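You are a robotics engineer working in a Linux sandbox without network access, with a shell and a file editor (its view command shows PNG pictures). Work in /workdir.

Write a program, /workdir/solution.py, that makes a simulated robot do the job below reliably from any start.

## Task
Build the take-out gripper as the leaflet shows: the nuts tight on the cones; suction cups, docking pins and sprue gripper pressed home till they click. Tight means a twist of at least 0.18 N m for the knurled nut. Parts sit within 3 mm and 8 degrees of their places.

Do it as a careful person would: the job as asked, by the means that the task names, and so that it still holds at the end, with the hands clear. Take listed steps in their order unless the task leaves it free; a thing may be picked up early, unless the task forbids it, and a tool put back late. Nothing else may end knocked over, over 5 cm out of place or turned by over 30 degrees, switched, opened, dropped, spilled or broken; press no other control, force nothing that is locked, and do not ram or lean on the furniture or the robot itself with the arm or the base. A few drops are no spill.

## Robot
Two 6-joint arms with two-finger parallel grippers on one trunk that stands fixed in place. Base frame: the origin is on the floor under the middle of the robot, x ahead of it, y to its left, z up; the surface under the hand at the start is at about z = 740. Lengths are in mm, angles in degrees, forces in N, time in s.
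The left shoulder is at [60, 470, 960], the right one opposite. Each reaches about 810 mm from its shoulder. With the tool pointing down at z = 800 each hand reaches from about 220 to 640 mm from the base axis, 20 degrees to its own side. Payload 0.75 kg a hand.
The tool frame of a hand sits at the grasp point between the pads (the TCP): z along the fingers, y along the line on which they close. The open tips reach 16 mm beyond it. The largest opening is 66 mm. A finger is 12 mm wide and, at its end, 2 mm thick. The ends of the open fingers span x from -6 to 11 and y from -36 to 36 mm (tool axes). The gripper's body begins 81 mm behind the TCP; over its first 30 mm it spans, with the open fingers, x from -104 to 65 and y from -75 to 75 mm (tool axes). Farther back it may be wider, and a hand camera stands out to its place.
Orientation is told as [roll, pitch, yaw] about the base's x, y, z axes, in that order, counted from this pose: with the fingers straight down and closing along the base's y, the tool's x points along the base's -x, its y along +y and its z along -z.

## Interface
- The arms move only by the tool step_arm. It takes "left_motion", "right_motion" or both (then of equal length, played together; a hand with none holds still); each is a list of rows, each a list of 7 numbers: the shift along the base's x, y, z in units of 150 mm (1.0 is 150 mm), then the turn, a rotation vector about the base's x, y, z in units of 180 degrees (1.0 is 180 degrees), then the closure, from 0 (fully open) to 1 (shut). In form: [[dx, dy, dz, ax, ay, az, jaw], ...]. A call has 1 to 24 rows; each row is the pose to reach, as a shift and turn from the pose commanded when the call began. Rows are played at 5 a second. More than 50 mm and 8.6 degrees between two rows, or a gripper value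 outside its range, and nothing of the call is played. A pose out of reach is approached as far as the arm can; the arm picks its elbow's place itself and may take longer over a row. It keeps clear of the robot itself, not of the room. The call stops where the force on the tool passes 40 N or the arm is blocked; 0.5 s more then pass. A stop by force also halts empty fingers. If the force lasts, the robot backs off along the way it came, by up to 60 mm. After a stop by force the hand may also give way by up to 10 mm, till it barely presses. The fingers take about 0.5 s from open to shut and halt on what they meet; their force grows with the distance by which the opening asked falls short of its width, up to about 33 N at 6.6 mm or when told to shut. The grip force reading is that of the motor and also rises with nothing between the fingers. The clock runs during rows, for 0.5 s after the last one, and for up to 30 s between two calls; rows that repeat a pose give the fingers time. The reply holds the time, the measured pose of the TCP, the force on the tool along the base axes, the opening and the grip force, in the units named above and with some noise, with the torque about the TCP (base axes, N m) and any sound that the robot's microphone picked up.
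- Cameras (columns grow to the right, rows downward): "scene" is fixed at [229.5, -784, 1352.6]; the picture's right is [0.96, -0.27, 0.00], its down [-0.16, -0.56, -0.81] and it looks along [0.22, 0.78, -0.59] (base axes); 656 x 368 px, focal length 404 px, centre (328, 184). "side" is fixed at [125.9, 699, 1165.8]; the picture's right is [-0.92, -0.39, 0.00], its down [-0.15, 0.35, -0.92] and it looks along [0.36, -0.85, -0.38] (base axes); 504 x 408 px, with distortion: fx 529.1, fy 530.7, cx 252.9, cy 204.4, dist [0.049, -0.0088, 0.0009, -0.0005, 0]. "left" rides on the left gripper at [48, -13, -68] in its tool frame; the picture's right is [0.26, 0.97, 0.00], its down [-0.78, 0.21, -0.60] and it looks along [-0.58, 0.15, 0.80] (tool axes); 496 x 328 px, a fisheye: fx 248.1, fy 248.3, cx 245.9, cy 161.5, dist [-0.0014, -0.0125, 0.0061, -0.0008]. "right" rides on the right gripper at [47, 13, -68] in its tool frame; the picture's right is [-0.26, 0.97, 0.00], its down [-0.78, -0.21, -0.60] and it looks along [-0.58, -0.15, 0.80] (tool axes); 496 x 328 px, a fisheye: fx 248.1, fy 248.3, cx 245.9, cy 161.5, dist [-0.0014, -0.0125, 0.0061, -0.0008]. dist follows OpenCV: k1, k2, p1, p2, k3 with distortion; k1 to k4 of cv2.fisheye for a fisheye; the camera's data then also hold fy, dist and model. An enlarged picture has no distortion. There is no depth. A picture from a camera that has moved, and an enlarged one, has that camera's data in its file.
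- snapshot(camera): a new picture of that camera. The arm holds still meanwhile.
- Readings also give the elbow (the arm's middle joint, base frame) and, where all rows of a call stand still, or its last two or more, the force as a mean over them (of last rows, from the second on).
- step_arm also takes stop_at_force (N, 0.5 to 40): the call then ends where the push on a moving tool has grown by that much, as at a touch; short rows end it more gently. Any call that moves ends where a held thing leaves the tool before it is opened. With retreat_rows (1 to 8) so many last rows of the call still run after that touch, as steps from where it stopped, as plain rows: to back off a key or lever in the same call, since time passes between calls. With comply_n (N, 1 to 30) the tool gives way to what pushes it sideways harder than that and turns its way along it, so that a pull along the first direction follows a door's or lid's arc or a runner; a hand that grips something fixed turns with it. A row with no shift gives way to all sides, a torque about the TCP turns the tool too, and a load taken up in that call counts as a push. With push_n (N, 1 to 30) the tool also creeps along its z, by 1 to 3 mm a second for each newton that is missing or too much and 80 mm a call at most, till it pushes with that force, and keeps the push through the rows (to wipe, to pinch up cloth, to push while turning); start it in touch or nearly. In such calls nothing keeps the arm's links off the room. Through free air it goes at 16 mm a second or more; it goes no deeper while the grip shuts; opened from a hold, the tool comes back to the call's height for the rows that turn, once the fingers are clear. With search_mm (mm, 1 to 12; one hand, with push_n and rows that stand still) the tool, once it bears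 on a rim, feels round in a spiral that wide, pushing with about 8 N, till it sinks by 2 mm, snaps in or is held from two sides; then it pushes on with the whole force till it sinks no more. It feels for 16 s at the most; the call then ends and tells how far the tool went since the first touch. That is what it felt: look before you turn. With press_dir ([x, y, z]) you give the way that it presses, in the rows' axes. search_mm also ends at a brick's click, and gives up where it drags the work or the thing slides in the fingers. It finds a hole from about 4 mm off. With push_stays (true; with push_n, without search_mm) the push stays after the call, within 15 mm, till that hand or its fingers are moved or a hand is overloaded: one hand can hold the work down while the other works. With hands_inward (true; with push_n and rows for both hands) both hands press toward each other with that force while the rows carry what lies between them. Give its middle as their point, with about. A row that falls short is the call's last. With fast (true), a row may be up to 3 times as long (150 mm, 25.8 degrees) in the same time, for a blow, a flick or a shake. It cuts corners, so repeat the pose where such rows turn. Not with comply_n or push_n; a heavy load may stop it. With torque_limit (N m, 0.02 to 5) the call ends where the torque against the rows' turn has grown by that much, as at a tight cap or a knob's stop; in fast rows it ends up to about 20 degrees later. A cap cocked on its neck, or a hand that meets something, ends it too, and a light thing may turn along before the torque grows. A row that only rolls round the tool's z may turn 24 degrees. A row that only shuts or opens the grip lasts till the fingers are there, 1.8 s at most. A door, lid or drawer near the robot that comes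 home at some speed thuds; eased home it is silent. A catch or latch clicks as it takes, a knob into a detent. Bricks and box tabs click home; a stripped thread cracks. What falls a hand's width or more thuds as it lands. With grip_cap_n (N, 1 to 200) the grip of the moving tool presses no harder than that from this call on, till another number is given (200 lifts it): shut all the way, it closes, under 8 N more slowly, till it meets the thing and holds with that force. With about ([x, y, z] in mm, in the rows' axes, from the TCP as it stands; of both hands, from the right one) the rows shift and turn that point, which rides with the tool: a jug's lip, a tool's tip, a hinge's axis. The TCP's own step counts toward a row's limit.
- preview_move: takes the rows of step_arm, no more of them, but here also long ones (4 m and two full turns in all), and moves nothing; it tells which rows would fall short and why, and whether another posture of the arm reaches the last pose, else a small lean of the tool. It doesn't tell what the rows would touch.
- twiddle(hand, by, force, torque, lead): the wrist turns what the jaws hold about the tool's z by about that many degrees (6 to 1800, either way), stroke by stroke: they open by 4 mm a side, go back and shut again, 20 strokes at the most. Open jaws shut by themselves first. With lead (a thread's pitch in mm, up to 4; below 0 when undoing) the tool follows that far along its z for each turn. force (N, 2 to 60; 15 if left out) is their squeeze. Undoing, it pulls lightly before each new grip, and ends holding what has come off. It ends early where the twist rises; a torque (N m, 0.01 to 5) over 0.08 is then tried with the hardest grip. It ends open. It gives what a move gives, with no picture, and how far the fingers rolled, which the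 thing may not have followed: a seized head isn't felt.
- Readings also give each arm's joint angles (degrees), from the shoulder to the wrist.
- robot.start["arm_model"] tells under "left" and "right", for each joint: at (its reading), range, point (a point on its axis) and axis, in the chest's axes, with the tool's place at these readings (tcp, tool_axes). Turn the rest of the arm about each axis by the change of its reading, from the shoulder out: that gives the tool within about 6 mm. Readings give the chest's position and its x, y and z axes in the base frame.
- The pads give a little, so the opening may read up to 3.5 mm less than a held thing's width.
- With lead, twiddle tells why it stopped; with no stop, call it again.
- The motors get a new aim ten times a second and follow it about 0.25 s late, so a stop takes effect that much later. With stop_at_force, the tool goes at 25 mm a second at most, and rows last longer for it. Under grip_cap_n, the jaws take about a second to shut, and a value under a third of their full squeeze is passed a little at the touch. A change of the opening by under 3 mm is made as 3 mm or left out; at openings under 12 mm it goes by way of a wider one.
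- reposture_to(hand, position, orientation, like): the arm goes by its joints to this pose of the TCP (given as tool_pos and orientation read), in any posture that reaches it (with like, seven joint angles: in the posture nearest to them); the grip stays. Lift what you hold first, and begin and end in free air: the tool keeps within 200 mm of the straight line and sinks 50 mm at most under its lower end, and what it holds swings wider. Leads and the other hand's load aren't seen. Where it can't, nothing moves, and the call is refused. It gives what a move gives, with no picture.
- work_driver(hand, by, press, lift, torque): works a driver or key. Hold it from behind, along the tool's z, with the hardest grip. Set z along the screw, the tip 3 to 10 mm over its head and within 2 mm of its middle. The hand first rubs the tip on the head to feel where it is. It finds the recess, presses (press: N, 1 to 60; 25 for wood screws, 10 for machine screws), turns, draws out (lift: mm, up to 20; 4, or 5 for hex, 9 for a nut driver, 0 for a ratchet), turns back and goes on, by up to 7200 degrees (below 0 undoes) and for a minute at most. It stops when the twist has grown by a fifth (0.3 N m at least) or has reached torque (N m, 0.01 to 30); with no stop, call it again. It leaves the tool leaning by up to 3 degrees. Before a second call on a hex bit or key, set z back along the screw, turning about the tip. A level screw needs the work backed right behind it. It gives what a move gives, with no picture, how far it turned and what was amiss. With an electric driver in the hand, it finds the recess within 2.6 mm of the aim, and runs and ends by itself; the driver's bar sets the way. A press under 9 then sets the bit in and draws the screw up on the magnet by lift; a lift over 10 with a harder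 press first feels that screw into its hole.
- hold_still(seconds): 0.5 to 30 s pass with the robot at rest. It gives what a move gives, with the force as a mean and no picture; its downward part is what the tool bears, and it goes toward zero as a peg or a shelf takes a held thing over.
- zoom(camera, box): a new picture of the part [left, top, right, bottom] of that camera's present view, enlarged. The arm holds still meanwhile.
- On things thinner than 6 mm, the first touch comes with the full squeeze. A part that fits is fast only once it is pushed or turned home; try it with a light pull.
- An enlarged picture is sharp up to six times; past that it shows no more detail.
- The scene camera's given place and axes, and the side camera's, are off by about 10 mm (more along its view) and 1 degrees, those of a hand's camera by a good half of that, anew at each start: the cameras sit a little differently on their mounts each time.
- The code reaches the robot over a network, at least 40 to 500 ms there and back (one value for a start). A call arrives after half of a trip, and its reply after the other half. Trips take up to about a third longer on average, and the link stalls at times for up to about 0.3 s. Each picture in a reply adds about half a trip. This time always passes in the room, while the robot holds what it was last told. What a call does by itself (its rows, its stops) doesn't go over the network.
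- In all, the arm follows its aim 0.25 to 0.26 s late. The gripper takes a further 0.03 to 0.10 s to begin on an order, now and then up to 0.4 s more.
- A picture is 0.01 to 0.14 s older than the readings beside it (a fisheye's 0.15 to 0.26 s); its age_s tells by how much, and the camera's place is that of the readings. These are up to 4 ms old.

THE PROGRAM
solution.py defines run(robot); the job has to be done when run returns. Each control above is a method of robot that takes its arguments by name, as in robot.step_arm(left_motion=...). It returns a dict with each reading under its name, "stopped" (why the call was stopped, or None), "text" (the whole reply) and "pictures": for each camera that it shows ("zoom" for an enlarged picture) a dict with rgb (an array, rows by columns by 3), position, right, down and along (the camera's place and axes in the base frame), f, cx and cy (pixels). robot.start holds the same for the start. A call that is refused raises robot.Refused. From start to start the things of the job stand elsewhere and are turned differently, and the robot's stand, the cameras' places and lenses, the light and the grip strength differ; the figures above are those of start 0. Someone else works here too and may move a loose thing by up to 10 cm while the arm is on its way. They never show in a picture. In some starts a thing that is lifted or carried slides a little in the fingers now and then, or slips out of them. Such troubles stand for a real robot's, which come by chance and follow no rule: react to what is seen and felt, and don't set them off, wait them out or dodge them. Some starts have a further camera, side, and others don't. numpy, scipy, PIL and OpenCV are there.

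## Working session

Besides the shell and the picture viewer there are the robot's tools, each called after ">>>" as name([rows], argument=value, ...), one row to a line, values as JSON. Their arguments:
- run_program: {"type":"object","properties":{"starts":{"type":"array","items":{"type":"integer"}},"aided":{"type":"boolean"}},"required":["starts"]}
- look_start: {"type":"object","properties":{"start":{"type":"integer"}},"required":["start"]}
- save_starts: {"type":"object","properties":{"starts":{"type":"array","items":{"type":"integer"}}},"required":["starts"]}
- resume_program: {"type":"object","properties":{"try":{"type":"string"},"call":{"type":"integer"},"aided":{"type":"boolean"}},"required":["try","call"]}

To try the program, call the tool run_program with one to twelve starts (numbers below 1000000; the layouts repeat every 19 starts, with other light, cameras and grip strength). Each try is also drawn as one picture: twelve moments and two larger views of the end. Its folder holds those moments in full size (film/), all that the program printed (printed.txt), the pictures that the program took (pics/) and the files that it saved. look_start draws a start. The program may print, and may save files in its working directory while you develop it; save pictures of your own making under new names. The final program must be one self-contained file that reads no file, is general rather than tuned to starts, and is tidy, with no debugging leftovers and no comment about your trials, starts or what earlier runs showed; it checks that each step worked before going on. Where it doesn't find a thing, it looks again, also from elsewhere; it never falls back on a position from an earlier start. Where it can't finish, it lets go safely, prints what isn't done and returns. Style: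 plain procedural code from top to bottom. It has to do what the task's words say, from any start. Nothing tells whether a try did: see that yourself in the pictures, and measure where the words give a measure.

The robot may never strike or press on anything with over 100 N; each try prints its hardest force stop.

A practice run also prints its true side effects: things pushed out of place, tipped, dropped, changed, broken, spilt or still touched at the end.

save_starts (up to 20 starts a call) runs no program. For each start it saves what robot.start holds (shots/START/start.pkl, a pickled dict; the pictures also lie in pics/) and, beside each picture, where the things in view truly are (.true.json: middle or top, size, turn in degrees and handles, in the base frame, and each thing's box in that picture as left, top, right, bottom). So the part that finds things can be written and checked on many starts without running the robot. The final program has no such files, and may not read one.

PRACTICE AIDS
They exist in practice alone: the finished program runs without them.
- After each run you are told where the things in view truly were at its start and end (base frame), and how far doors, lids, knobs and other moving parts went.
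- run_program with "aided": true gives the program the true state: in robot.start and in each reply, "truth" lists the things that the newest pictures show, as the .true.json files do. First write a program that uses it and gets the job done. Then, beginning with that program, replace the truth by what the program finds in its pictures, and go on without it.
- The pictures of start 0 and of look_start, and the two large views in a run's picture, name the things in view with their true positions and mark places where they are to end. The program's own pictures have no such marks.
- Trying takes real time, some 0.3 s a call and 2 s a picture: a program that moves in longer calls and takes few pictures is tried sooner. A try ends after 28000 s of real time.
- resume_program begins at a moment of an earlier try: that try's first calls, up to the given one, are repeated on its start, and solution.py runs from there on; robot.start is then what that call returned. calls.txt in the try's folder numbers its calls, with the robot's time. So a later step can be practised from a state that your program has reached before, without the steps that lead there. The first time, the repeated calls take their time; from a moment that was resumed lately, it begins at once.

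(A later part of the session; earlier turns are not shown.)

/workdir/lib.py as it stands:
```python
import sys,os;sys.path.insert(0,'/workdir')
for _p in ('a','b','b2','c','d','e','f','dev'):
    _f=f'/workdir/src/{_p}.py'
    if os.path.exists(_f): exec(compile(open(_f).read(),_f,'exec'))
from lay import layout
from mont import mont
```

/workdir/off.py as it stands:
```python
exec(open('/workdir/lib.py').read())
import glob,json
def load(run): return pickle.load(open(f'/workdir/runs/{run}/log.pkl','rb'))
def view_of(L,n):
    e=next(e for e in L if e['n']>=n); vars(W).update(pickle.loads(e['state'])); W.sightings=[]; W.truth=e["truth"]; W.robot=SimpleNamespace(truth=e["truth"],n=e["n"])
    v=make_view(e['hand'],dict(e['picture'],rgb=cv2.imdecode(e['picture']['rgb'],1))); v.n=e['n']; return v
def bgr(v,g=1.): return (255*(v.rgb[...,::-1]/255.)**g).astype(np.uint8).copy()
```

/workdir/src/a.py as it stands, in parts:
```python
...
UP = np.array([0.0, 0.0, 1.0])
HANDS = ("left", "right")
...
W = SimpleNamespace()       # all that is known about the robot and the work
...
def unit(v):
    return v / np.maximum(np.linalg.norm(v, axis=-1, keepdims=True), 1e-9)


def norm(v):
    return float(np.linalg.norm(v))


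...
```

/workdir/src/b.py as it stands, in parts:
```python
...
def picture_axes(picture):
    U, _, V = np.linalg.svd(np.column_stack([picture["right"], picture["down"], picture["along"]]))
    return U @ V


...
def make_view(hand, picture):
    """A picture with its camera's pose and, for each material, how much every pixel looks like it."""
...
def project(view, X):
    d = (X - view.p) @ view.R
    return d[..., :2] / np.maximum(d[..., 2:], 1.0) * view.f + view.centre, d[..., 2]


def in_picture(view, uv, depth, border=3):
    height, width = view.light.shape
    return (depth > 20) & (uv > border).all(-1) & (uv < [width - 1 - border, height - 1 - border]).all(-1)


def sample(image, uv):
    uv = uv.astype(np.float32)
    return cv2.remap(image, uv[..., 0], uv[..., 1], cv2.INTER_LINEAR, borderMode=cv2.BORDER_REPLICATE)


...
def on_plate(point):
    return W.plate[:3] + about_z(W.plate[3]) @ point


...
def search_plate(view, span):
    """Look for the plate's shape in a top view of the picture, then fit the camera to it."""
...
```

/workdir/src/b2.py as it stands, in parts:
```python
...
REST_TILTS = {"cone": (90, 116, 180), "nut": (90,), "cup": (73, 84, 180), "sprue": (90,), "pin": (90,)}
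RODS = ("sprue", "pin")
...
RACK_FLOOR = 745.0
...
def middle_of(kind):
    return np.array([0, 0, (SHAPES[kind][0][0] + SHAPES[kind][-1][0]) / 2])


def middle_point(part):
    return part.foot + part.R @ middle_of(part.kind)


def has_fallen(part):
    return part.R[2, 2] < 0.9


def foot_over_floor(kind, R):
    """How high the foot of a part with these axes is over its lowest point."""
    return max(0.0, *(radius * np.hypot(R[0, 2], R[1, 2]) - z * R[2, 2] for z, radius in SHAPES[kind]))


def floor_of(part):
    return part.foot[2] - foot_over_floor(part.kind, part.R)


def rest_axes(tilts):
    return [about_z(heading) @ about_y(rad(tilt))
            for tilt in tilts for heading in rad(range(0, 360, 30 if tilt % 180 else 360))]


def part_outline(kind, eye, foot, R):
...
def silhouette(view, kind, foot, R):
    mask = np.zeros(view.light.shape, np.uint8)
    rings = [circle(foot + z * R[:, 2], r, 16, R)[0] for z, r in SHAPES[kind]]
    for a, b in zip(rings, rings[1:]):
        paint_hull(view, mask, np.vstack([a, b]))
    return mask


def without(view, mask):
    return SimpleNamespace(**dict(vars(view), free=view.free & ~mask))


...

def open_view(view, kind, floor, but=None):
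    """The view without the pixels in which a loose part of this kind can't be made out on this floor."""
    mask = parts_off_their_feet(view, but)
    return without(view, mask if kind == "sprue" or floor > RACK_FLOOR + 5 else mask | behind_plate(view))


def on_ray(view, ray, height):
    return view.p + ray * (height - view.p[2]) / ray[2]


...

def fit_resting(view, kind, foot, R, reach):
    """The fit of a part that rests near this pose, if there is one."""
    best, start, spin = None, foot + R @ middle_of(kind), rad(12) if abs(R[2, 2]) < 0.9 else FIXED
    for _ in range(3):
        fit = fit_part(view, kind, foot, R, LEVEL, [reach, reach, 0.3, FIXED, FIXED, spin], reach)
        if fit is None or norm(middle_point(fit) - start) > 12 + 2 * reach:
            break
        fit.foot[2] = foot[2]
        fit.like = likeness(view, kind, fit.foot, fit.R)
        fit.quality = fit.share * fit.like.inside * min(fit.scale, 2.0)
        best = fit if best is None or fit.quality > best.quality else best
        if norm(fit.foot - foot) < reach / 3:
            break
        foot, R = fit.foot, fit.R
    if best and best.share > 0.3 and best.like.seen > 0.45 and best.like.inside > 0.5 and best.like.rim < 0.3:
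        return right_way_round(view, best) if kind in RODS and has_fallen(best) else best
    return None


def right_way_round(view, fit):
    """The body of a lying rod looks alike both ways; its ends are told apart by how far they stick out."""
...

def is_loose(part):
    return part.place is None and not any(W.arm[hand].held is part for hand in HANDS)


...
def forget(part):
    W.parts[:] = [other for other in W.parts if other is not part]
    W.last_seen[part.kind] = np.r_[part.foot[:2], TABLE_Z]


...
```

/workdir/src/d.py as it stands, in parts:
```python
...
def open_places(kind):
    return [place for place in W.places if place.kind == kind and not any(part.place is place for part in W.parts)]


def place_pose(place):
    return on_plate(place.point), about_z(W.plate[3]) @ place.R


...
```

```bash
cd /workdir && sed -n 470,621p src/e.py; cat build.py; cat src/dev.py | head -80
```

```text
def rate_placing(hand, place, least):
    """For each spin of the held part, how well it can be left at a place."""
    scores = with_room(rate_putting(hand, W.arm[hand].grip, place), least)
    if place.keyed:
        scores[np.arange(len(SPINS)) % (len(SPINS) // 2) > 0] = NEVER
    return scores


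def put(hand, place):
    """Carry the held part to a place and leave it there."""
    arm = W.arm[hand]
    entry = place.point[2] + 12 if place.on_table else ENTRY[place.kind]
    spin, offset, feelers, doubts, changes = None, np.zeros(3), list(FEELERS), 0, 0

    def pose_at(height):
        foot, R = place_pose(place)
        return tool_pose(arm.grip, foot + offset + (height - place.point[2]) * UP, R @ SPINS[spin])

    def choose_spin():
        scores = rate_placing(hand, place, SCRAPING)
        if scores.max() == NEVER:
            raise Trouble(f"the {place.kind} can't be brought to its place as it is held")
        return spin if spin is not None and scores[spin] > scores.max() - 3 else scores.argmax()

    for attempt in range(len(FEELERS) + 4):
        spin = choose_spin()
        hover = lifted(hand, *pose_at(entry), 24)
        if DROP(hand, hover): raise Trouble('dropped')  #D
        view = look_from(hand, hover)
        if not (arm.gap > 6 if place.on_table else grips_it(hand, place.kind)):
            raise Trouble(f"the {place.kind} is no longer held as it was")
        seen = None if place.on_table else sight_plate(view)
        sure = see_in_hand(view, 1.0 if attempt == 0 else 2.0)
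        if spin != choose_spin() or norm(lifted(hand, *pose_at(entry), 24)[0] - hover[0]) > 10:
            spin, changes = choose_spin(), changes + 1
            log('   REAIM', changes)  #D
            if changes <= 2:
                continue
            travel(hand, *lifted(hand, *pose_at(entry), 24))
        if place.on_table:
            return set_down(hand, place, pose_at)
        doubts += not sure
        if not sure and doubts == 1:
            continue
        if not sure and place.kind not in ("cone", "nut"):
            arm.failures += 2
            raise Trouble(f"the {place.kind} can't be made out in the fingers")
        offset = np.r_[feelers.pop(0), 0.0]
        offset += 0.7 * seeming_shift(view, seen, place.point + (entry - place.point[2]) * UP) if seen else 0
        close_in(hand, *pose_at(entry + 4), arm.grip.foot)
        p, R = pose_at(entry)
        arm.at_place = place
        if lead_in(hand, place, p + R @ arm.grip.foot) and lead_home(hand, place, pose_at):
            return let_go(hand, place)
        arm.at_place = None
        shot(arm.held.foot)  #D
        relax(hand)
        glide(hand, *pose_at(entry + 8), step=4, free=False)
        if not feelers:
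            break
    raise Trouble(f"the {place.kind} would not go into its place")


def seeming_shift(view, seen, point):
    """How far from where the model has it a point of the plate appeared in a picture."""
    return view.p + view.R @ seen.R.T @ (point - seen.p) - on_plate(point)


def height_in_place(view, part):
    """The height of a mounted part's foot over the plate, or None where it can't be made out."""
    fit = fit_part(view, part.kind, part.foot, part.R, LEVEL, [0.5, 0.5, 4.0, FIXED, FIXED, FIXED], 5)
    like = fit and likeness(view, part.kind, fit.foot, fit.R)
    log('   in place', part.kind, fit and (fit.foot - on_plate(part.place.point), round(fit.edges.good.mean(), 2), fit.edges.good.sum(), round(like.inside, 2)), truth(part))  #D
    if fit is None or fit.edges.good.sum() < 12 or fit.edges.good.mean() < 0.3 or like.inside < 0.42:
        return None
    return fit.foot[2] - W.plate[2]


def tighten(nut):
    """Run a nut down its stud, stroke by stroke, till it sits on its cone and the fingers slip round it."""
    hand, grip, first, sweep = plan_strokes(place_pose(nut.place)[0])
    upright = abs(grip.R[0, 2]) < 0.01
    log('tighten', hand, np.degrees([np.arcsin(grip.R[0, 2]), first, sweep]))  #D

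    def pose_at(spin, lift=0.0):
        return tool_pose(grip, nut.foot + lift * UP, about_z(spin))

    def swing(end, sink=0.0, **options):
        axes = true_pose(hand)[1] @ grip.R
        start = first - sweep / 2 + wrap(np.arctan2(axes[1, 0], axes[0, 0]) - first + sweep / 2)
        count = int(abs(end - start) / rad(21 if options.get("fast") else 7.3)) + 1
        way = zip(np.linspace(start, end, count + 1)[1:], np.linspace(0, -sink, count + 1)[1:])
        drive(hand, [joints_for(hand, *pose_at(*step)) for step in way], **options)

    def off_centre(spin):
        p, R = pose_at(spin)
        return norm(tool_point(hand, PADS) - p - R @ PADS)

    def stroke(start, angle, **options):
        """Grip, turn and let go; gives the torque that was read at the end, or None if the turn was stopped."""
        swing(start, fast=upright)
        log('      swung', tool_point(hand, PADS) - pose_at(start)[0] - pose_at(start)[1] @ PADS)  #D
        for tolerance in (2.0, 3.5):
            if off_centre(start) > tolerance:
                close_in(hand, *pose_at(start), PADS, 5.0)
                log('      centred', tool_point(hand, PADS) - pose_at(start)[0] - pose_at(start)[1] @ PADS)  #D
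        if off_centre(start) > 3.5:
            raise Trouble("the fingers could not be centred on the nut")
        set_opening(hand, 0)
        if not grips_it(hand, "nut"):
            raise Trouble("the fingers did not shut on the nut")
        sink = min(THREAD_PITCH * angle / (2 * np.pi), nut.foot[2] - W.plate[2] - HOME["nut"])
        try:
            swing(start - angle, sink, free=False, push=2.0, **options)
            torque = W.reply[hand + "_ft_torque"][2]
            nut.foot[2] -= sink
        except Trouble:
            torque = None
        say('stroke %d' % np.degrees(angle), hand, pose_at(start - angle)[0]); log('      grip', W.reply[hand + '_grip_force'], np.degrees(W.arm[hand].q[5]))  #D
        set_opening(hand, OPENING["nut"] + 4)
        if torque is None:
            take_over(hand)
        return torque

    use(hand)
    change_opening(hand, OPENING["nut"] + 4)
    nut.foot[:2] = place_pose(nut.place)[0][:2]
    stud_top = W.plate[2] + STUD_HEIGHT
    sight_plate(look_from(hand, lifted(hand, *pose_at(first), stud_top + 18 - nut.foot[2])))
    come_down(hand, *pose_at(first), stud_top + 6 - nut.foot[2])
    idle, turned, short = [], 0.0, min(sweep, rad(18 if upright else 28))
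    while turned < rad(4000):
        for _ in range(int(np.ceil(rad(235) / sweep))):
            torque = stroke(first, sweep, torque_limit=0.14, fast=upright)
            turned += sweep
            if torque is None or (idle and torque > np.median(idle) + 0.14):
                torque = None
                break
            idle.append(torque)
        height = height_in_place(look(hand), nut)
        if height is not None:
            nut.foot[2] = W.plate[2] + max(height, HOME["nut"])
        if torque is None:
            torques = [stroke(first - min(phase, sweep - short), short, rest=1) for phase in rad([0, 12, 24])]
            twists = [torque - np.median(idle or [0.08]) for torque in torques if torque is not None]
            log('   twists', np.round(twists, 2).tolist(), np.median(idle or [0.08]))  #D
            height = height_in_place(look(hand), nut)
            nut.stalls += height is None or height < HOME["nut"] + 2
            if nut.stalls >= (1 if max(twists, default=0) > TIGHT_TWIST + 0.04 else 3):
                nut.foot[2], nut.tight = W.plate[2] + HOME["nut"], True
                return rise(hand, stud_top + 18 - nut.foot[2])
    raise Trouble("a nut would not run down its stud")
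import sys,zlib,base64,re
parts=[a for a in sys.argv[1:] if not a.endswith('.pkl')]
s=''.join(open(f'/workdir/src/{p}.py').read() for p in parts)
drop='#F' if 'dev' in parts else '#D'
s=''.join(re.sub(r'  #F$','',l) for l in s.splitlines(True) if not l.rstrip().endswith(drop))
s=re.sub(r'\n+(# -{20,})',r'\n\n\n\1',s)
for a in sys.argv[1:]:
    if a.endswith('.pkl'): s+='\nBLOB=%r\n'%base64.b64encode(zlib.compress(open(a,'rb').read()))
open('/workdir/solution.py','w').write(s)

# ---- development only
import pickle, time, sys
from traceback import format_exc
np.set_printoptions(precision=1, suppress=True, linewidth=250)
LOG = []
LOGFILE = []
class Spy:
    def __init__(s, robot):
        s.robot, s.start, s.Refused, s.n, s.truth = robot, robot.start, robot.Refused, 0, robot.start.get('truth')
        s.txt = open('texts.txt', 'w'); LOGFILE.append(open('log.txt', 'w'))
    def __getattr__(s, name):
        def call(**kw):
            r = getattr(s.robot, name)(**kw); s.n += 1
            if r.get('truth') is not None: s.truth = r['truth']
            if name == 'zoom' and kw['camera'] in HANDS:
                pic = dict(r['pictures']['zoom']); pic['rgb'] = cv2.imencode('.jpg', pic['rgb'], [1, 95])[1]
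                LOG.append(dict(n=s.n, hand=kw['camera'], picture=pic, truth=r.get('truth'), state=pickle.dumps({k: v for k, v in state().items() if k != 'sightings'})))
            short = {k: (v if 'motion' not in k else (len(v), np.round(v[-1], 3).tolist())) for k, v in kw.items()}
            lines = [l for l in r['text'].split('\n') if not l.startswith(('left_', 'right_', 'chest', 'time_s', 'left joints', 'right joints'))]
            s.txt.write(f"{s.n} t={r.get('time_s')} {name} {short} stopped={r.get('stopped')} gap={r.get('left_finger_gap')},{r.get('right_finger_gap')} | {' / '.join(lines)[:400]}\n"); s.txt.flush()
            heard = [l for l in lines if l.startswith('heard') or 'out of reach' in l]
            if heard or r.get('stopped'): log('   !!', heard, r.get('stopped'))
            return r
        return call
def log(*a):
    if LOGFILE: print(f"{W.robot.n:4d} {W.reply.get('time_s', 0):6.0f}", ' '.join(str(x) for x in a).replace('np.float64', '').replace('np.int64', '').replace('array', '').replace('np.float32', ''), file=LOGFILE[0], flush=True)
def state(): return {k: v for k, v in vars(W).items() if k not in ('robot', 'reply')}
def checkpoint(name):
    pickle.dump((W.robot.n, state()), open(f'cp_{name}.pkl', 'wb')); log('CHECKPOINT', name)
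def restore(robot, blob):
    import base64, zlib
    n, st = pickle.loads(zlib.decompress(base64.b64decode(blob))); vars(W).update(st); W.robot = robot; robot.n = n; W.reply = robot.start
    for part in W.parts: vars(part).setdefault('turn_known', False); vars(part).setdefault('stalls', 0)
    for hand in HANDS:
        arm = W.arm[hand]
        if not hasattr(arm, 'play'): arm.play, arm.doubt = PLAY, np.diag(np.r_[np.zeros(6), PLAY_SPREAD ** 2]); resync(arm); take_over(hand)
DRIVES = []
def dump(): pickle.dump(LOG, open('log.pkl', 'wb')); pickle.dump(DRIVES, open('drives.pkl', 'wb'))
def say(tag, hand, goal=None):
    p, R = true_pose(hand)
    log('  ', tag, 'err', None if goal is None else p - goal, 'F', np.array(W.reply[hand + '_contact_force']), 'Tz', W.reply[hand + '_ft_torque'][2], 'gap', W.arm[hand].gap)
def truth(part):
    T = [t for t in (W.robot.truth or []) if part.kind in t['name']]
    if not T: return ''
    t = min(T, key=lambda t: norm(np.array(t['centre'][:2]) - middle_point(part)[:2])); return 'TRUE', t['centre'], t['yaw'], t['tilt']
def shot(X, half=60):
    cam = 'side' if 'side' in W.cams else 'scene'; p = W.cams[cam]
    d = np.array(X) + 15 * UP - p['position']; z = d @ p['along']
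    u, v = p['cx'] + p['f'] * d @ p['right'] / z, p['cy'] + p['f'] * d @ p['down'] / z; w = half * p['f'] / z
    H, Wd = p['shape']
    if SHOTS and 0 < u < Wd and 0 < v < H: W.robot.zoom(camera=cam, box=[float(x) for x in (max(0, u - w), max(0, v - w), min(Wd, u + w), min(H, v + w))]); log('   shot', cam)
SHOTS = True
def keep_cams(robot):
    W.cams = {k: dict({a: b for a, b in p.items() if a != 'rgb'}, shape=p['rgb'].shape[:2]) for k, p in robot.start['pictures'].items()}
def drawfit(view, edges, k=1, im=None):
    if im is None: im = cv2.resize(view.rgb[..., ::-1].astype(np.uint8), None, fx=k, fy=k, interpolation=cv2.INTER_CUBIC)
    for uv, i in zip(edges.uv, edges.good): cv2.circle(im, tuple(((uv + .5) * k - .5).round().astype(int)), 1, (0, 255, 0) if i else (255, 0, 255), -1)
    return im
DROPS = {}
def DROP(hand, hover):
    kind = W.arm[hand].held.kind
    if DROPS.get(kind, 0) <= 0 or getattr(W.arm[hand].held, 'dropped', 0) or abs(W.arm[hand].grip.R[2, 2]) < 0.75: return False
    if not hasattr(W, 'drops'): W.drops = dict(DROPS)
    if W.drops[kind] <= 0: return False
    W.drops[kind] -= 1
    rng = np.random.default_rng(int(W.reply['time_s']))
    p, R = true_pose(hand); u = rng.uniform(0.0, 0.6); goal = p + (hover[0] - p) * u; goal[2] = max(p[2], hover[0][2])
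    goal = within_reach(hand, goal, R)
    for t in (25, -25, 15, -15, 0):
        R2 = R @ about_y(rad(t)); g2 = within_reach(hand, goal + 10 * UP, R2)
        if reachable(hand, g2, R2) and clearance(placed(moving_points(hand), g2, R2), [W.arm[hand].held]) > 10:
            R = R2; travel(hand, g2, R); break
    log('DROP', kind, W.arm[hand].held.foot)
    order_opening(hand, 50); glide(hand, true_pose(hand)[0] + 30 * np.r_[unit((hover[0] - p)[:2]), 0.2], R, step=8, rest=3)
    forget(W.arm[hand].held); W.arm[hand].held = None
    return True
ONLY = ()
```

```bash
cd /workdir && cat > t40.py <<'EOF'
exec(open('/workdir/off.py').read())
from PIL import Image
def v1041(n):
    n0,st=pickle.load(open(sorted(glob.glob('runs/*/cp_survey.pkl'),key=lambda f:(int(f.split('start')[1].split('/')[0])%19!=15))[0],'rb')); vars(W).update(st); W.balks=[]; W.hooked=[]
    W.robot=SimpleNamespace(truth=None,n=0)
    j=json.load(open(f'runs/038_start1041/pics/{n}_zoom.json')); pic={k:np.array(v) for k,v in j.items()}; pic['rgb']=np.array(Image.open(f'runs/038_start1041/pics/{n}_zoom.png').convert('RGB'))
    best=None
    for hand in HANDS:
        v=make_view(hand,pic); v.p,v.R=pic['position'].astype(float),picture_axes(pic)
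        f=search_plate(v,70)
        return f
if __name__=='__main__':
    ns=sorted(int(os.path.basename(f)[:3]) for f in glob.glob('runs/038_start1041/pics/*_zoom.json'))
    ims=[]
    for n in [n for n in ns if 225<n<330]:
        try: v=v1041(n)
        except Exception as e: print(n,e); continue
        if v is None: continue
        print(n,W.plate,v.edges.good.sum(),len(v.edges.good),project(v,np.array([600,-24,800.])))
EOF
time python3 t40.py
```

```text
227 [556.5 -12.  789.3  -0. ] 56 242 (array([238.1, 375.6]), array(332.6))
236 [556.5 -12.  789.3  -0. ] 218 249 (array([286.1, 140.8]), array(156.3))
238 [556.5 -12.  789.3  -0. ] 201 228 (array([296.3, 238.5]), array(225.3))
242 [556.5 -12.  789.3  -0. ] 79 81 (array([279.1, 328.6]), array(321.7))
244 [556.5 -12.  789.3  -0. ] 97 160 (array([187. , 317.9]), array(201.9))
246 [556.5 -12.  789.3  -0. ] 203 223 (array([ 65.9, 250. ]), array(194.5))
251 [556.5 -12.  789.3  -0. ] 222 249 (array([362.2, 157.6]), array(182.7))
256 [556.5 -12.  789.3  -0. ] 180 193 (array([153.,   6.]), array(135.6))
260 [556.5 -12.  789.3  -0. ] 132 219 (array([221.3, 331.6]), array(325.5))
264 [556.5 -12.  789.3  -0. ] 142 160 (array([ 89.8, -14.5]), array(124.9))
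266 [556.5 -12.  789.3  -0. ] 149 164 (array([408.1, -30.5]), array(131.2))
270 [556.5 -12.  789.3  -0. ] 90 97 (array([-11.2,  99.3]), array(159.4))
274 [556.5 -12.  789.3  -0. ] 72 95 (array([ 61.7, 371.5]), array(245.4))
277 [556.5 -12.  789.3  -0. ] 36 36 (array([ 120.4, -338.4]), array(106.7))
282 [556.5 -12.  789.3  -0. ] 91 98 (array([509.7, 155.8]), array(200.5))
284 [556.5 -12.  789.3  -0. ] 70 70 (array([627.5,  35.3]), array(150.9))
286 [556.5 -12.  789.3  -0. ] 17 17 (array([ 507.4, -556.3]), array(90.9))
293 [556.5 -12.  789.3  -0. ] 6 11 (array([ 49.3, 455.2]), array(285.8))
295 [556.5 -12.  789.3  -0. ] 37 39 (array([-89.4, 368.9]), array(280.6))
300 [556.5 -12.  789.3  -0. ] 0 13 (array([ -289.4, -1032.5]), array(50.9))
317 [556.5 -12.  789.3  -0. ] 244 269 (array([172. , 189.7]), array(171.1))
319 [556.5 -12.  789.3  -0. ] 273 322 (array([208.4, 141.6]), array(197.4))
321 [556.5 -12.  789.3  -0. ] 52 74 (array([273.7, 338.1]), array(283.7))
325 [556.5 -12.  789.3  -0. ] 209 269 (array([150.8, 228.9]), array(200.1))
329 [556.5 -12.  789.3  -0. ] 192 205 (array([ 73.2, 236.4]), array(203.9))
real	0m11.440s
user	0m10.857s
sys	0m0.401s
```

```bash
cd /workdir && python3 - <<'EOF'
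s=open('src/b2.py').read()
old=s[s.index('def open_view('):s.index('def on_ray(')]
new='''def holding_discs(mask, radius):
    """The part of a mask that can be covered with discs of a radius."""
    middles = cv2.distanceTransform(mask.astype(np.uint8), cv2.DIST_L2, 5) > radius
    return cv2.distanceTransform((~middles).astype(np.uint8), cv2.DIST_L2, 5) <= radius


def against_plate(view):
    """The plate is as white as a cone, but wide and smooth; in this view only what is framed by edges is white."""
    scale, light = view.f / norm(W.plate[:3] - view.p), cv2.GaussianBlur(np.log(view.light), (0, 0), 1.0)
    white = (view.looks["white"] > 0.5) & view.free
    bare = holding_discs(white & (np.hypot(*np.gradient(light)) < 0.015), 8 * scale)
    framed = holding_discs(cv2.morphologyEx((white & ~bare).astype(np.uint8), cv2.MORPH_CLOSE, np.ones((3, 3))), 4 * scale)
    return SimpleNamespace(**dict(vars(view), looks=dict(view.looks, white=framed.astype(np.float32))))


'''+old
open('src/b2.py','w').write(s.replace(old,new))
EOF
cat > t41.py <<'EOF'
exec(open('/workdir/t40.py').read().split("if __name__")[0])
def setup(n):
    v=v1041(n)
    cones=[p for p in W.parts if p.kind=='cone']; places=sorted(open_places('cone'),key=lambda pl:norm(place_pose(pl)[0][:2]-(600,-56)))
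    forget(cones[0])
    for c,pl in zip(cones[1:],places[1:]): c.foot,c.R=place_pose(pl); c.place=pl
    return v
if __name__=='__main__':
  ims=[]
  for n in (236,238,246,251,317,319,325,329):
    v=setup(n); o=open_view(v,'cone',W.plate[2]); a=against_plate(o)
    light = cv2.GaussianBlur(np.log(v.light), (0, 0), 1.0); g=np.hypot(*np.gradient(light))
    im=bgr(v); im2=np.dstack([np.clip(g/0.03*255,0,255)]*3).astype(np.uint8); im2[...,2]=a.looks['white']*255; im2[~o.free]//=3
    ims+= [im,im2]
  cv2.imwrite('v/a.png',np.vstack([np.hstack(ims[i:i+4]) for i in range(0,16,4)]))
EOF
python3 t41.py
```

```text
Traceback (most recent call last):
  File "/workdir/t41.py", line 11, in <module>
    v=setup(n); o=open_view(v,'cone',W.plate[2]); a=against_plate(o)
  File "/workdir/t41.py", line 4, in setup
    cones=[p for p in W.parts if p.kind=='cone']; places=sorted(open_places('cone'),key=lambda pl:norm(place_pose(pl)[0][:2]-(600,-56)))
                                                         ~~~~~~^^^^^^^^^^^^^^^^^^^^^^^^^^^^^^^^^^^^^^^^^^^^^^^^^^^^^^^^^^^^^^^^^^^^^^^^^
  File "/workdir/t41.py", line 4, in <lambda>
    cones=[p for p in W.parts if p.kind=='cone']; places=sorted(open_places('cone'),key=lambda pl:norm(place_pose(pl)[0][:2]-(600,-56)))
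                                                                                                       ~~~~~~~~~~^^^^
  File "/workdir/src/d.py", line 88, in place_pose
    return on_plate(place.point), about_z(W.plate[3]) @ place.R
                                                        ^^^^^^^
AttributeError: 'types.SimpleNamespace' object has no attribute 'R'
```

View /workdir/v/a.png

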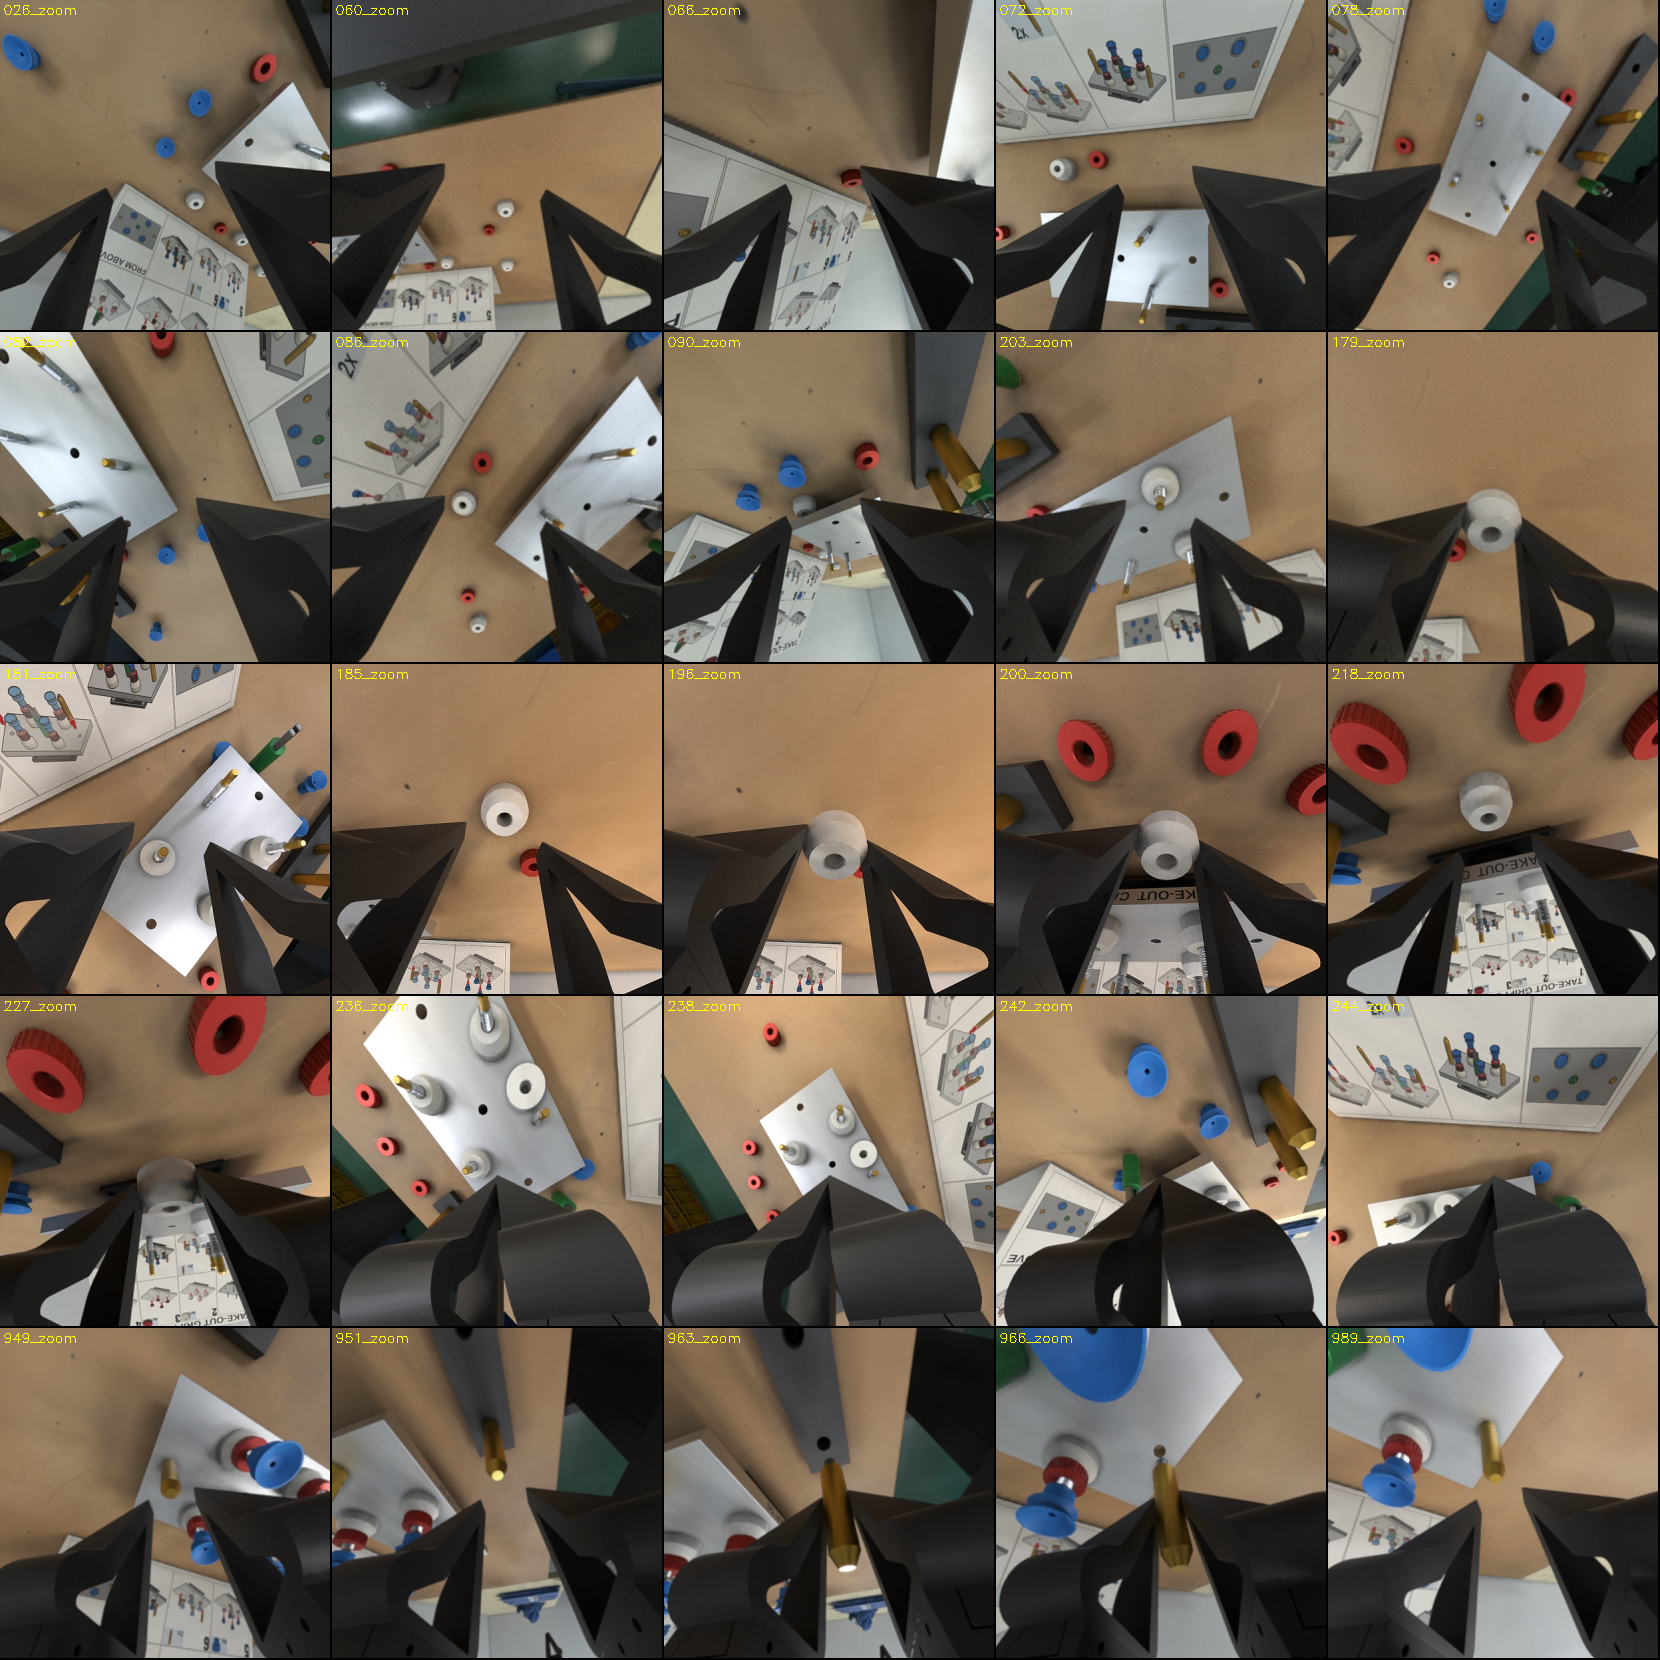

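```bash
cd /workdir && sed -i "s/vars(W).update(st); W.balks=\[\]; W.hooked=\[\]$/vars(W).update(st); W.balks=[]; W.hooked=[]; W.places=list_places(); W.last_seen={}/" t40.py && python3 t41.py && python3 -c "
import cv2;im=cv2.imread('v/a.png');cv2.imwrite('v/a.png',cv2.resize(im,None,fx=.75,fy=.75,interpolation=cv2.INTER_AREA))"
```

```text
(no output)
```

View /workdir/v/a.png

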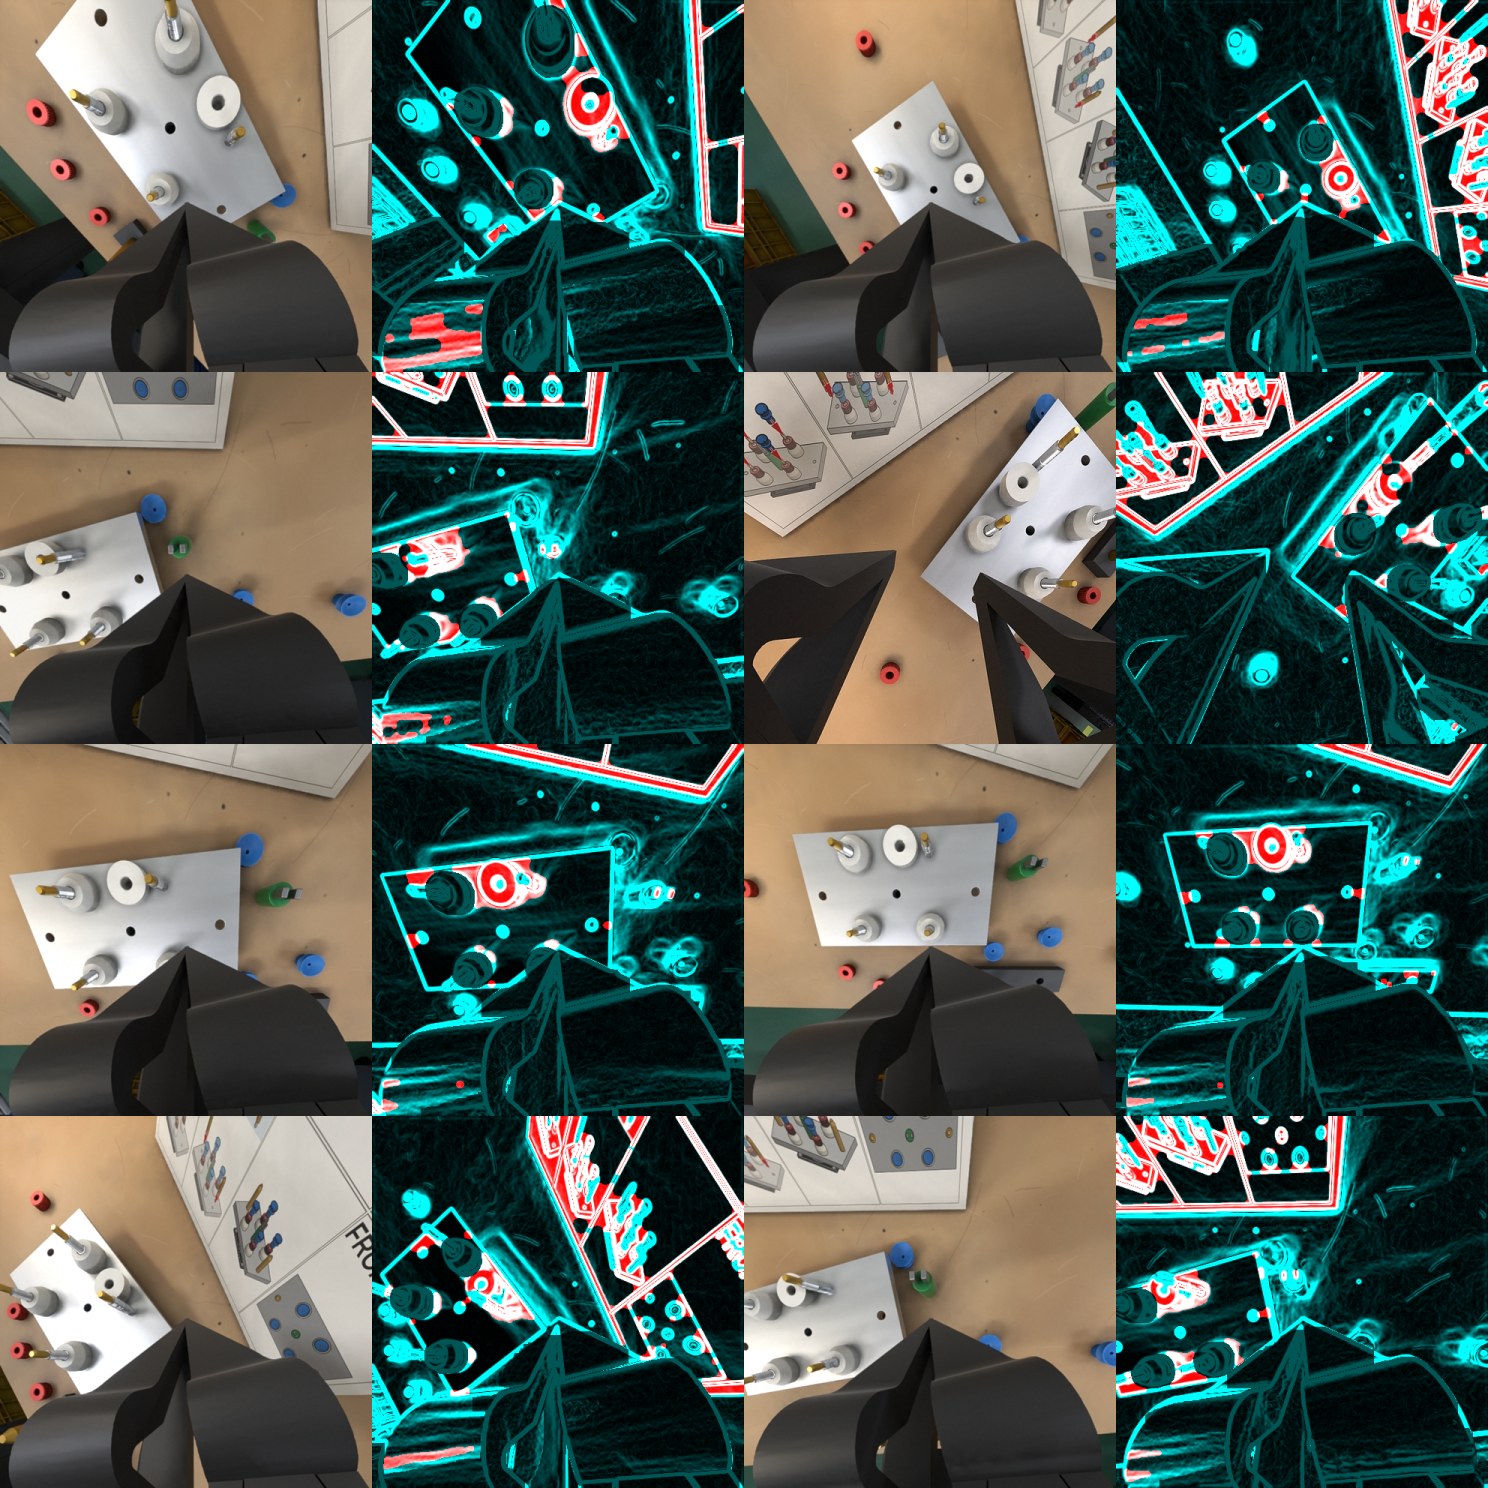

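```bash
cd /workdir && cp old/src_v11/b2.py src/b2.py && python3 - <<'EOF'
s=open('src/b2.py').read()
s=s.replace('''    if best and best.share > 0.3 and best.like.seen > 0.45 and best.like.inside > 0.5 and best.like.rim < 0.3:
        return right_way_round(view, best) if kind in RODS and has_fallen(best) else best
    return None
''','''    if best and best.share > 0.3 and best.like.seen > 0.45 and best.like.inside > 0.5:
        if best.like.rim < 0.3 or blends_in(kind, floor_of(best)):
            return right_way_round(view, best) if kind in RODS and has_fallen(best) else best
    return None
''')
s=s.replace('''def fit_resting(''','''def blends_in(kind, floor):
    return kind == "cone" and floor > RACK_FLOOR + 5


def fit_resting(''')
s=s.replace('''def is_loose(''','''def cone_on_plate(view):
    """The plate is as white as a cone, so a cone that rests on it is found by its outline alone."""
    light = cv2.GaussianBlur(np.log(view.light), (0, 0), 0.8)
    light[~view.free] = np.nan
    shifts = np.array([(x, y, 0) for x in np.arange(-24, 24, 1.5) for y in np.arange(-24, 24, 1.5)])
    tiles = [on_plate(np.array([x, y, 0])) for x in (-45, 0, 45) for y in (-96, -48, 0, 48, 96)]
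    guesses = []
    for tile in (tile for tile in tiles if in_picture(view, *project(view, tile), -40)):
        for R in rest_axes((0, *REST_TILTS["cone"])):
            foot = tile - R @ middle_of("cone") * (1, 1, 0) + foot_over_floor("cone", R) * UP
            X, tangent = (x[::2] for x in part_outline("cone", view.p, foot, R)[:2])
            normal = 1.5 * unit(project(view, X + tangent)[0] - project(view, X)[0])[:, ::-1] * [1, -1]
            uv = project(view, X + shifts[:, None])[0]
            step = np.nan_to_num(np.abs(sample(light, uv + normal) - sample(light, uv - normal)))
            scores = np.tanh(step / 0.12).mean(1)
            guesses.append((scores.max(), foot + shifts[scores.argmax()], R))
    guesses.sort(key=lambda guess: -guess[0])
    W.dbg = [round(float(g[0]), 2) for g in guesses[:3]]  #D
    fits = filter(None, (fit_resting(view, "cone", foot, R, 3) for _, foot, R in guesses[:8]))
    return max(fits, key=lambda fit: fit.share, default=None)


def is_loose(''')
open('src/b2.py','w').write(s)
EOF
cat > t42.py <<'EOF'
exec(open('/workdir/t41.py').read().split("if __name__")[0])
import time
for n in (236,238,246,251,317,319,325,329):
    v=setup(n); o=open_view(v,'cone',W.plate[2]); t=time.time(); f=cone_on_plate(o)
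    print(n,W.dbg,f and (middle_point(f),f.R[:,2],round(f.share,2),round(f.scale,1),vars(f.like)),'%.1fs'%(time.time()-t))
    if f:
        m=cv2.dilate(silhouette(v,'cone',f.foot,f.R),np.ones((15,15)))>0; g=cone_on_plate(without(o,m))
        print('      rest',W.dbg,g and (middle_point(g),g.R[:,2],round(g.share,2)))
EOF
python3 t42.py
```

```text
Traceback (most recent call last):
  File "/workdir/t42.py", line 1, in <module>
    exec(open('/workdir/t41.py').read().split("if __name__")[0])
    ~~~~^^^^^^^^^^^^^^^^^^^^^^^^^^^^^^^^^^^^^^^^^^^^^^^^^^^^^^^^
  File "<string>", line 1
    exec(open('/workdir/t40.py').read().split("
                                              ^
SyntaxError: unterminated string literal (detected at line 1)
```

```bash
cd /workdir && python3 - <<'EOF'
a=open('t40.py').read().split("if __name__")[0]; b=open('t41.py').read().split('\n',1)[1].split("if __name__")[0]
open('l41.py','w').write(a+b)
s=open('t42.py').read().split('\n',1)[1]; open('t42.py','w').write("exec(open('/workdir/l41.py').read())\n"+s)
EOF
python3 t42.py
```

```text
236 [0.98, 0.95, 0.94] (array([600.1, -24.1, 805.9]), array([-0.8,  0.4, -0.4]), np.float64(0.74), np.float64(1.2), {'seen': np.float64(1.0), 'inside': np.float32(0.9546372), 'rim': np.float32(0.8994536), 'table': np.float32(0.10417536), 'bare': np.float32(0.0027111)}) 3.0s
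      rest [0.54, 0.52, 0.51] None
238 [0.99, 0.99, 0.98] (array([601.6, -25.6, 800.3]), array([ 0.,  0., -1.]), np.float64(1.0), np.float64(1.0), {'seen': np.float64(1.0), 'inside': np.float32(0.951088), 'rim': np.float32(0.8102604), 'table': np.float32(0.1958757), 'bare': np.float32(0.042988684)}) 3.2s
      rest [0.59, 0.58, 0.57] (array([514. , -17.7, 807.2]), array([ 0.1, -1. , -0. ]), np.float64(0.44))
246 [0.74, 0.73, 0.73] (array([602.1, -34.1, 807.2]), array([-0., -1., -0.]), np.float64(0.51), np.float64(1.0), {'seen': np.float64(0.955114372032801), 'inside': np.float32(0.8572131), 'rim': np.float32(0.80582505), 'table': np.float32(0.22433503), 'bare': np.float32(0.09509584)}) 3.2s
      rest [0.67, 0.63, 0.61] None
251 [0.74, 0.73, 0.71] (array([606.6, -75.1, 807.2]), array([0.1, 1. , 0. ]), np.float64(0.53), np.float64(0.9), {'seen': np.float64(1.0), 'inside': np.float32(0.9058151), 'rim': np.float32(0.6574997), 'table': np.float32(0.13496152), 'bare': np.float32(0.03646002)}) 3.0s
      rest [0.67, 0.65, 0.65] (array([606.6, -14.6, 805.9]), array([ 0. ,  0.9, -0.4]), np.float64(0.46))
317 [0.94, 0.93, 0.92] (array([603.4, -24.4, 805.9]), array([ 0.8,  0.4, -0.4]), np.float64(0.79), np.float64(1.2), {'seen': np.float64(1.0), 'inside': np.float32(0.9475573), 'rim': np.float32(0.75414306), 'table': np.float32(0.19869535), 'bare': np.float32(0.01970681)}) 3.3s
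      rest [0.51, 0.5, 0.5] (array([518.7,  69. , 805.9]), array([ 0.1, -0.9, -0.4]), np.float64(0.35))
319 [0.99, 0.99, 0.98] (array([603.7, -25.6, 805.9]), array([ 0.9, -0.1, -0.4]), np.float64(0.83), np.float64(1.0), {'seen': np.float64(1.0), 'inside': np.float32(0.9627821), 'rim': np.float32(0.752947), 'table': np.float32(0.23080361), 'bare': np.float32(0.009605145)}) 4.4s
      rest [0.59, 0.58, 0.57] (array([507. ,  72.8, 807.2]), array([-1. ,  0.1,  0. ]), np.float64(0.41))
325 [0.87, 0.82, 0.82] (array([607.8, -36.9, 800.3]), array([-0., -0., -1.]), np.float64(0.52), np.float64(1.1), {'seen': np.float64(1.0), 'inside': np.float32(0.72869486), 'rim': np.float32(0.6722726), 'table': np.float32(0.40219536), 'bare': np.float32(0.36858052)}) 5.0s
      rest [0.69, 0.67, 0.65] (array([613.3, -89.9, 807.2]), array([ 1., -0., -0.]), np.float64(0.45))
329 [0.78, 0.74, 0.74] (array([598.3, -33.9, 807.2]), array([-0.4, -0.9, -0. ]), np.float64(0.59), np.float64(0.9), {'seen': np.float64(0.9691504508780256), 'inside': np.float32(0.78150547), 'rim': np.float32(0.6780002), 'table': np.float32(0.3342676), 'bare': np.float32(0.106201306)}) 5.3s
      rest [0.66, 0.65, 0.6] (array([ 535.7, -124.3,  805.9]), array([-0. , -0.9, -0.4]), np.float64(0.38))
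```

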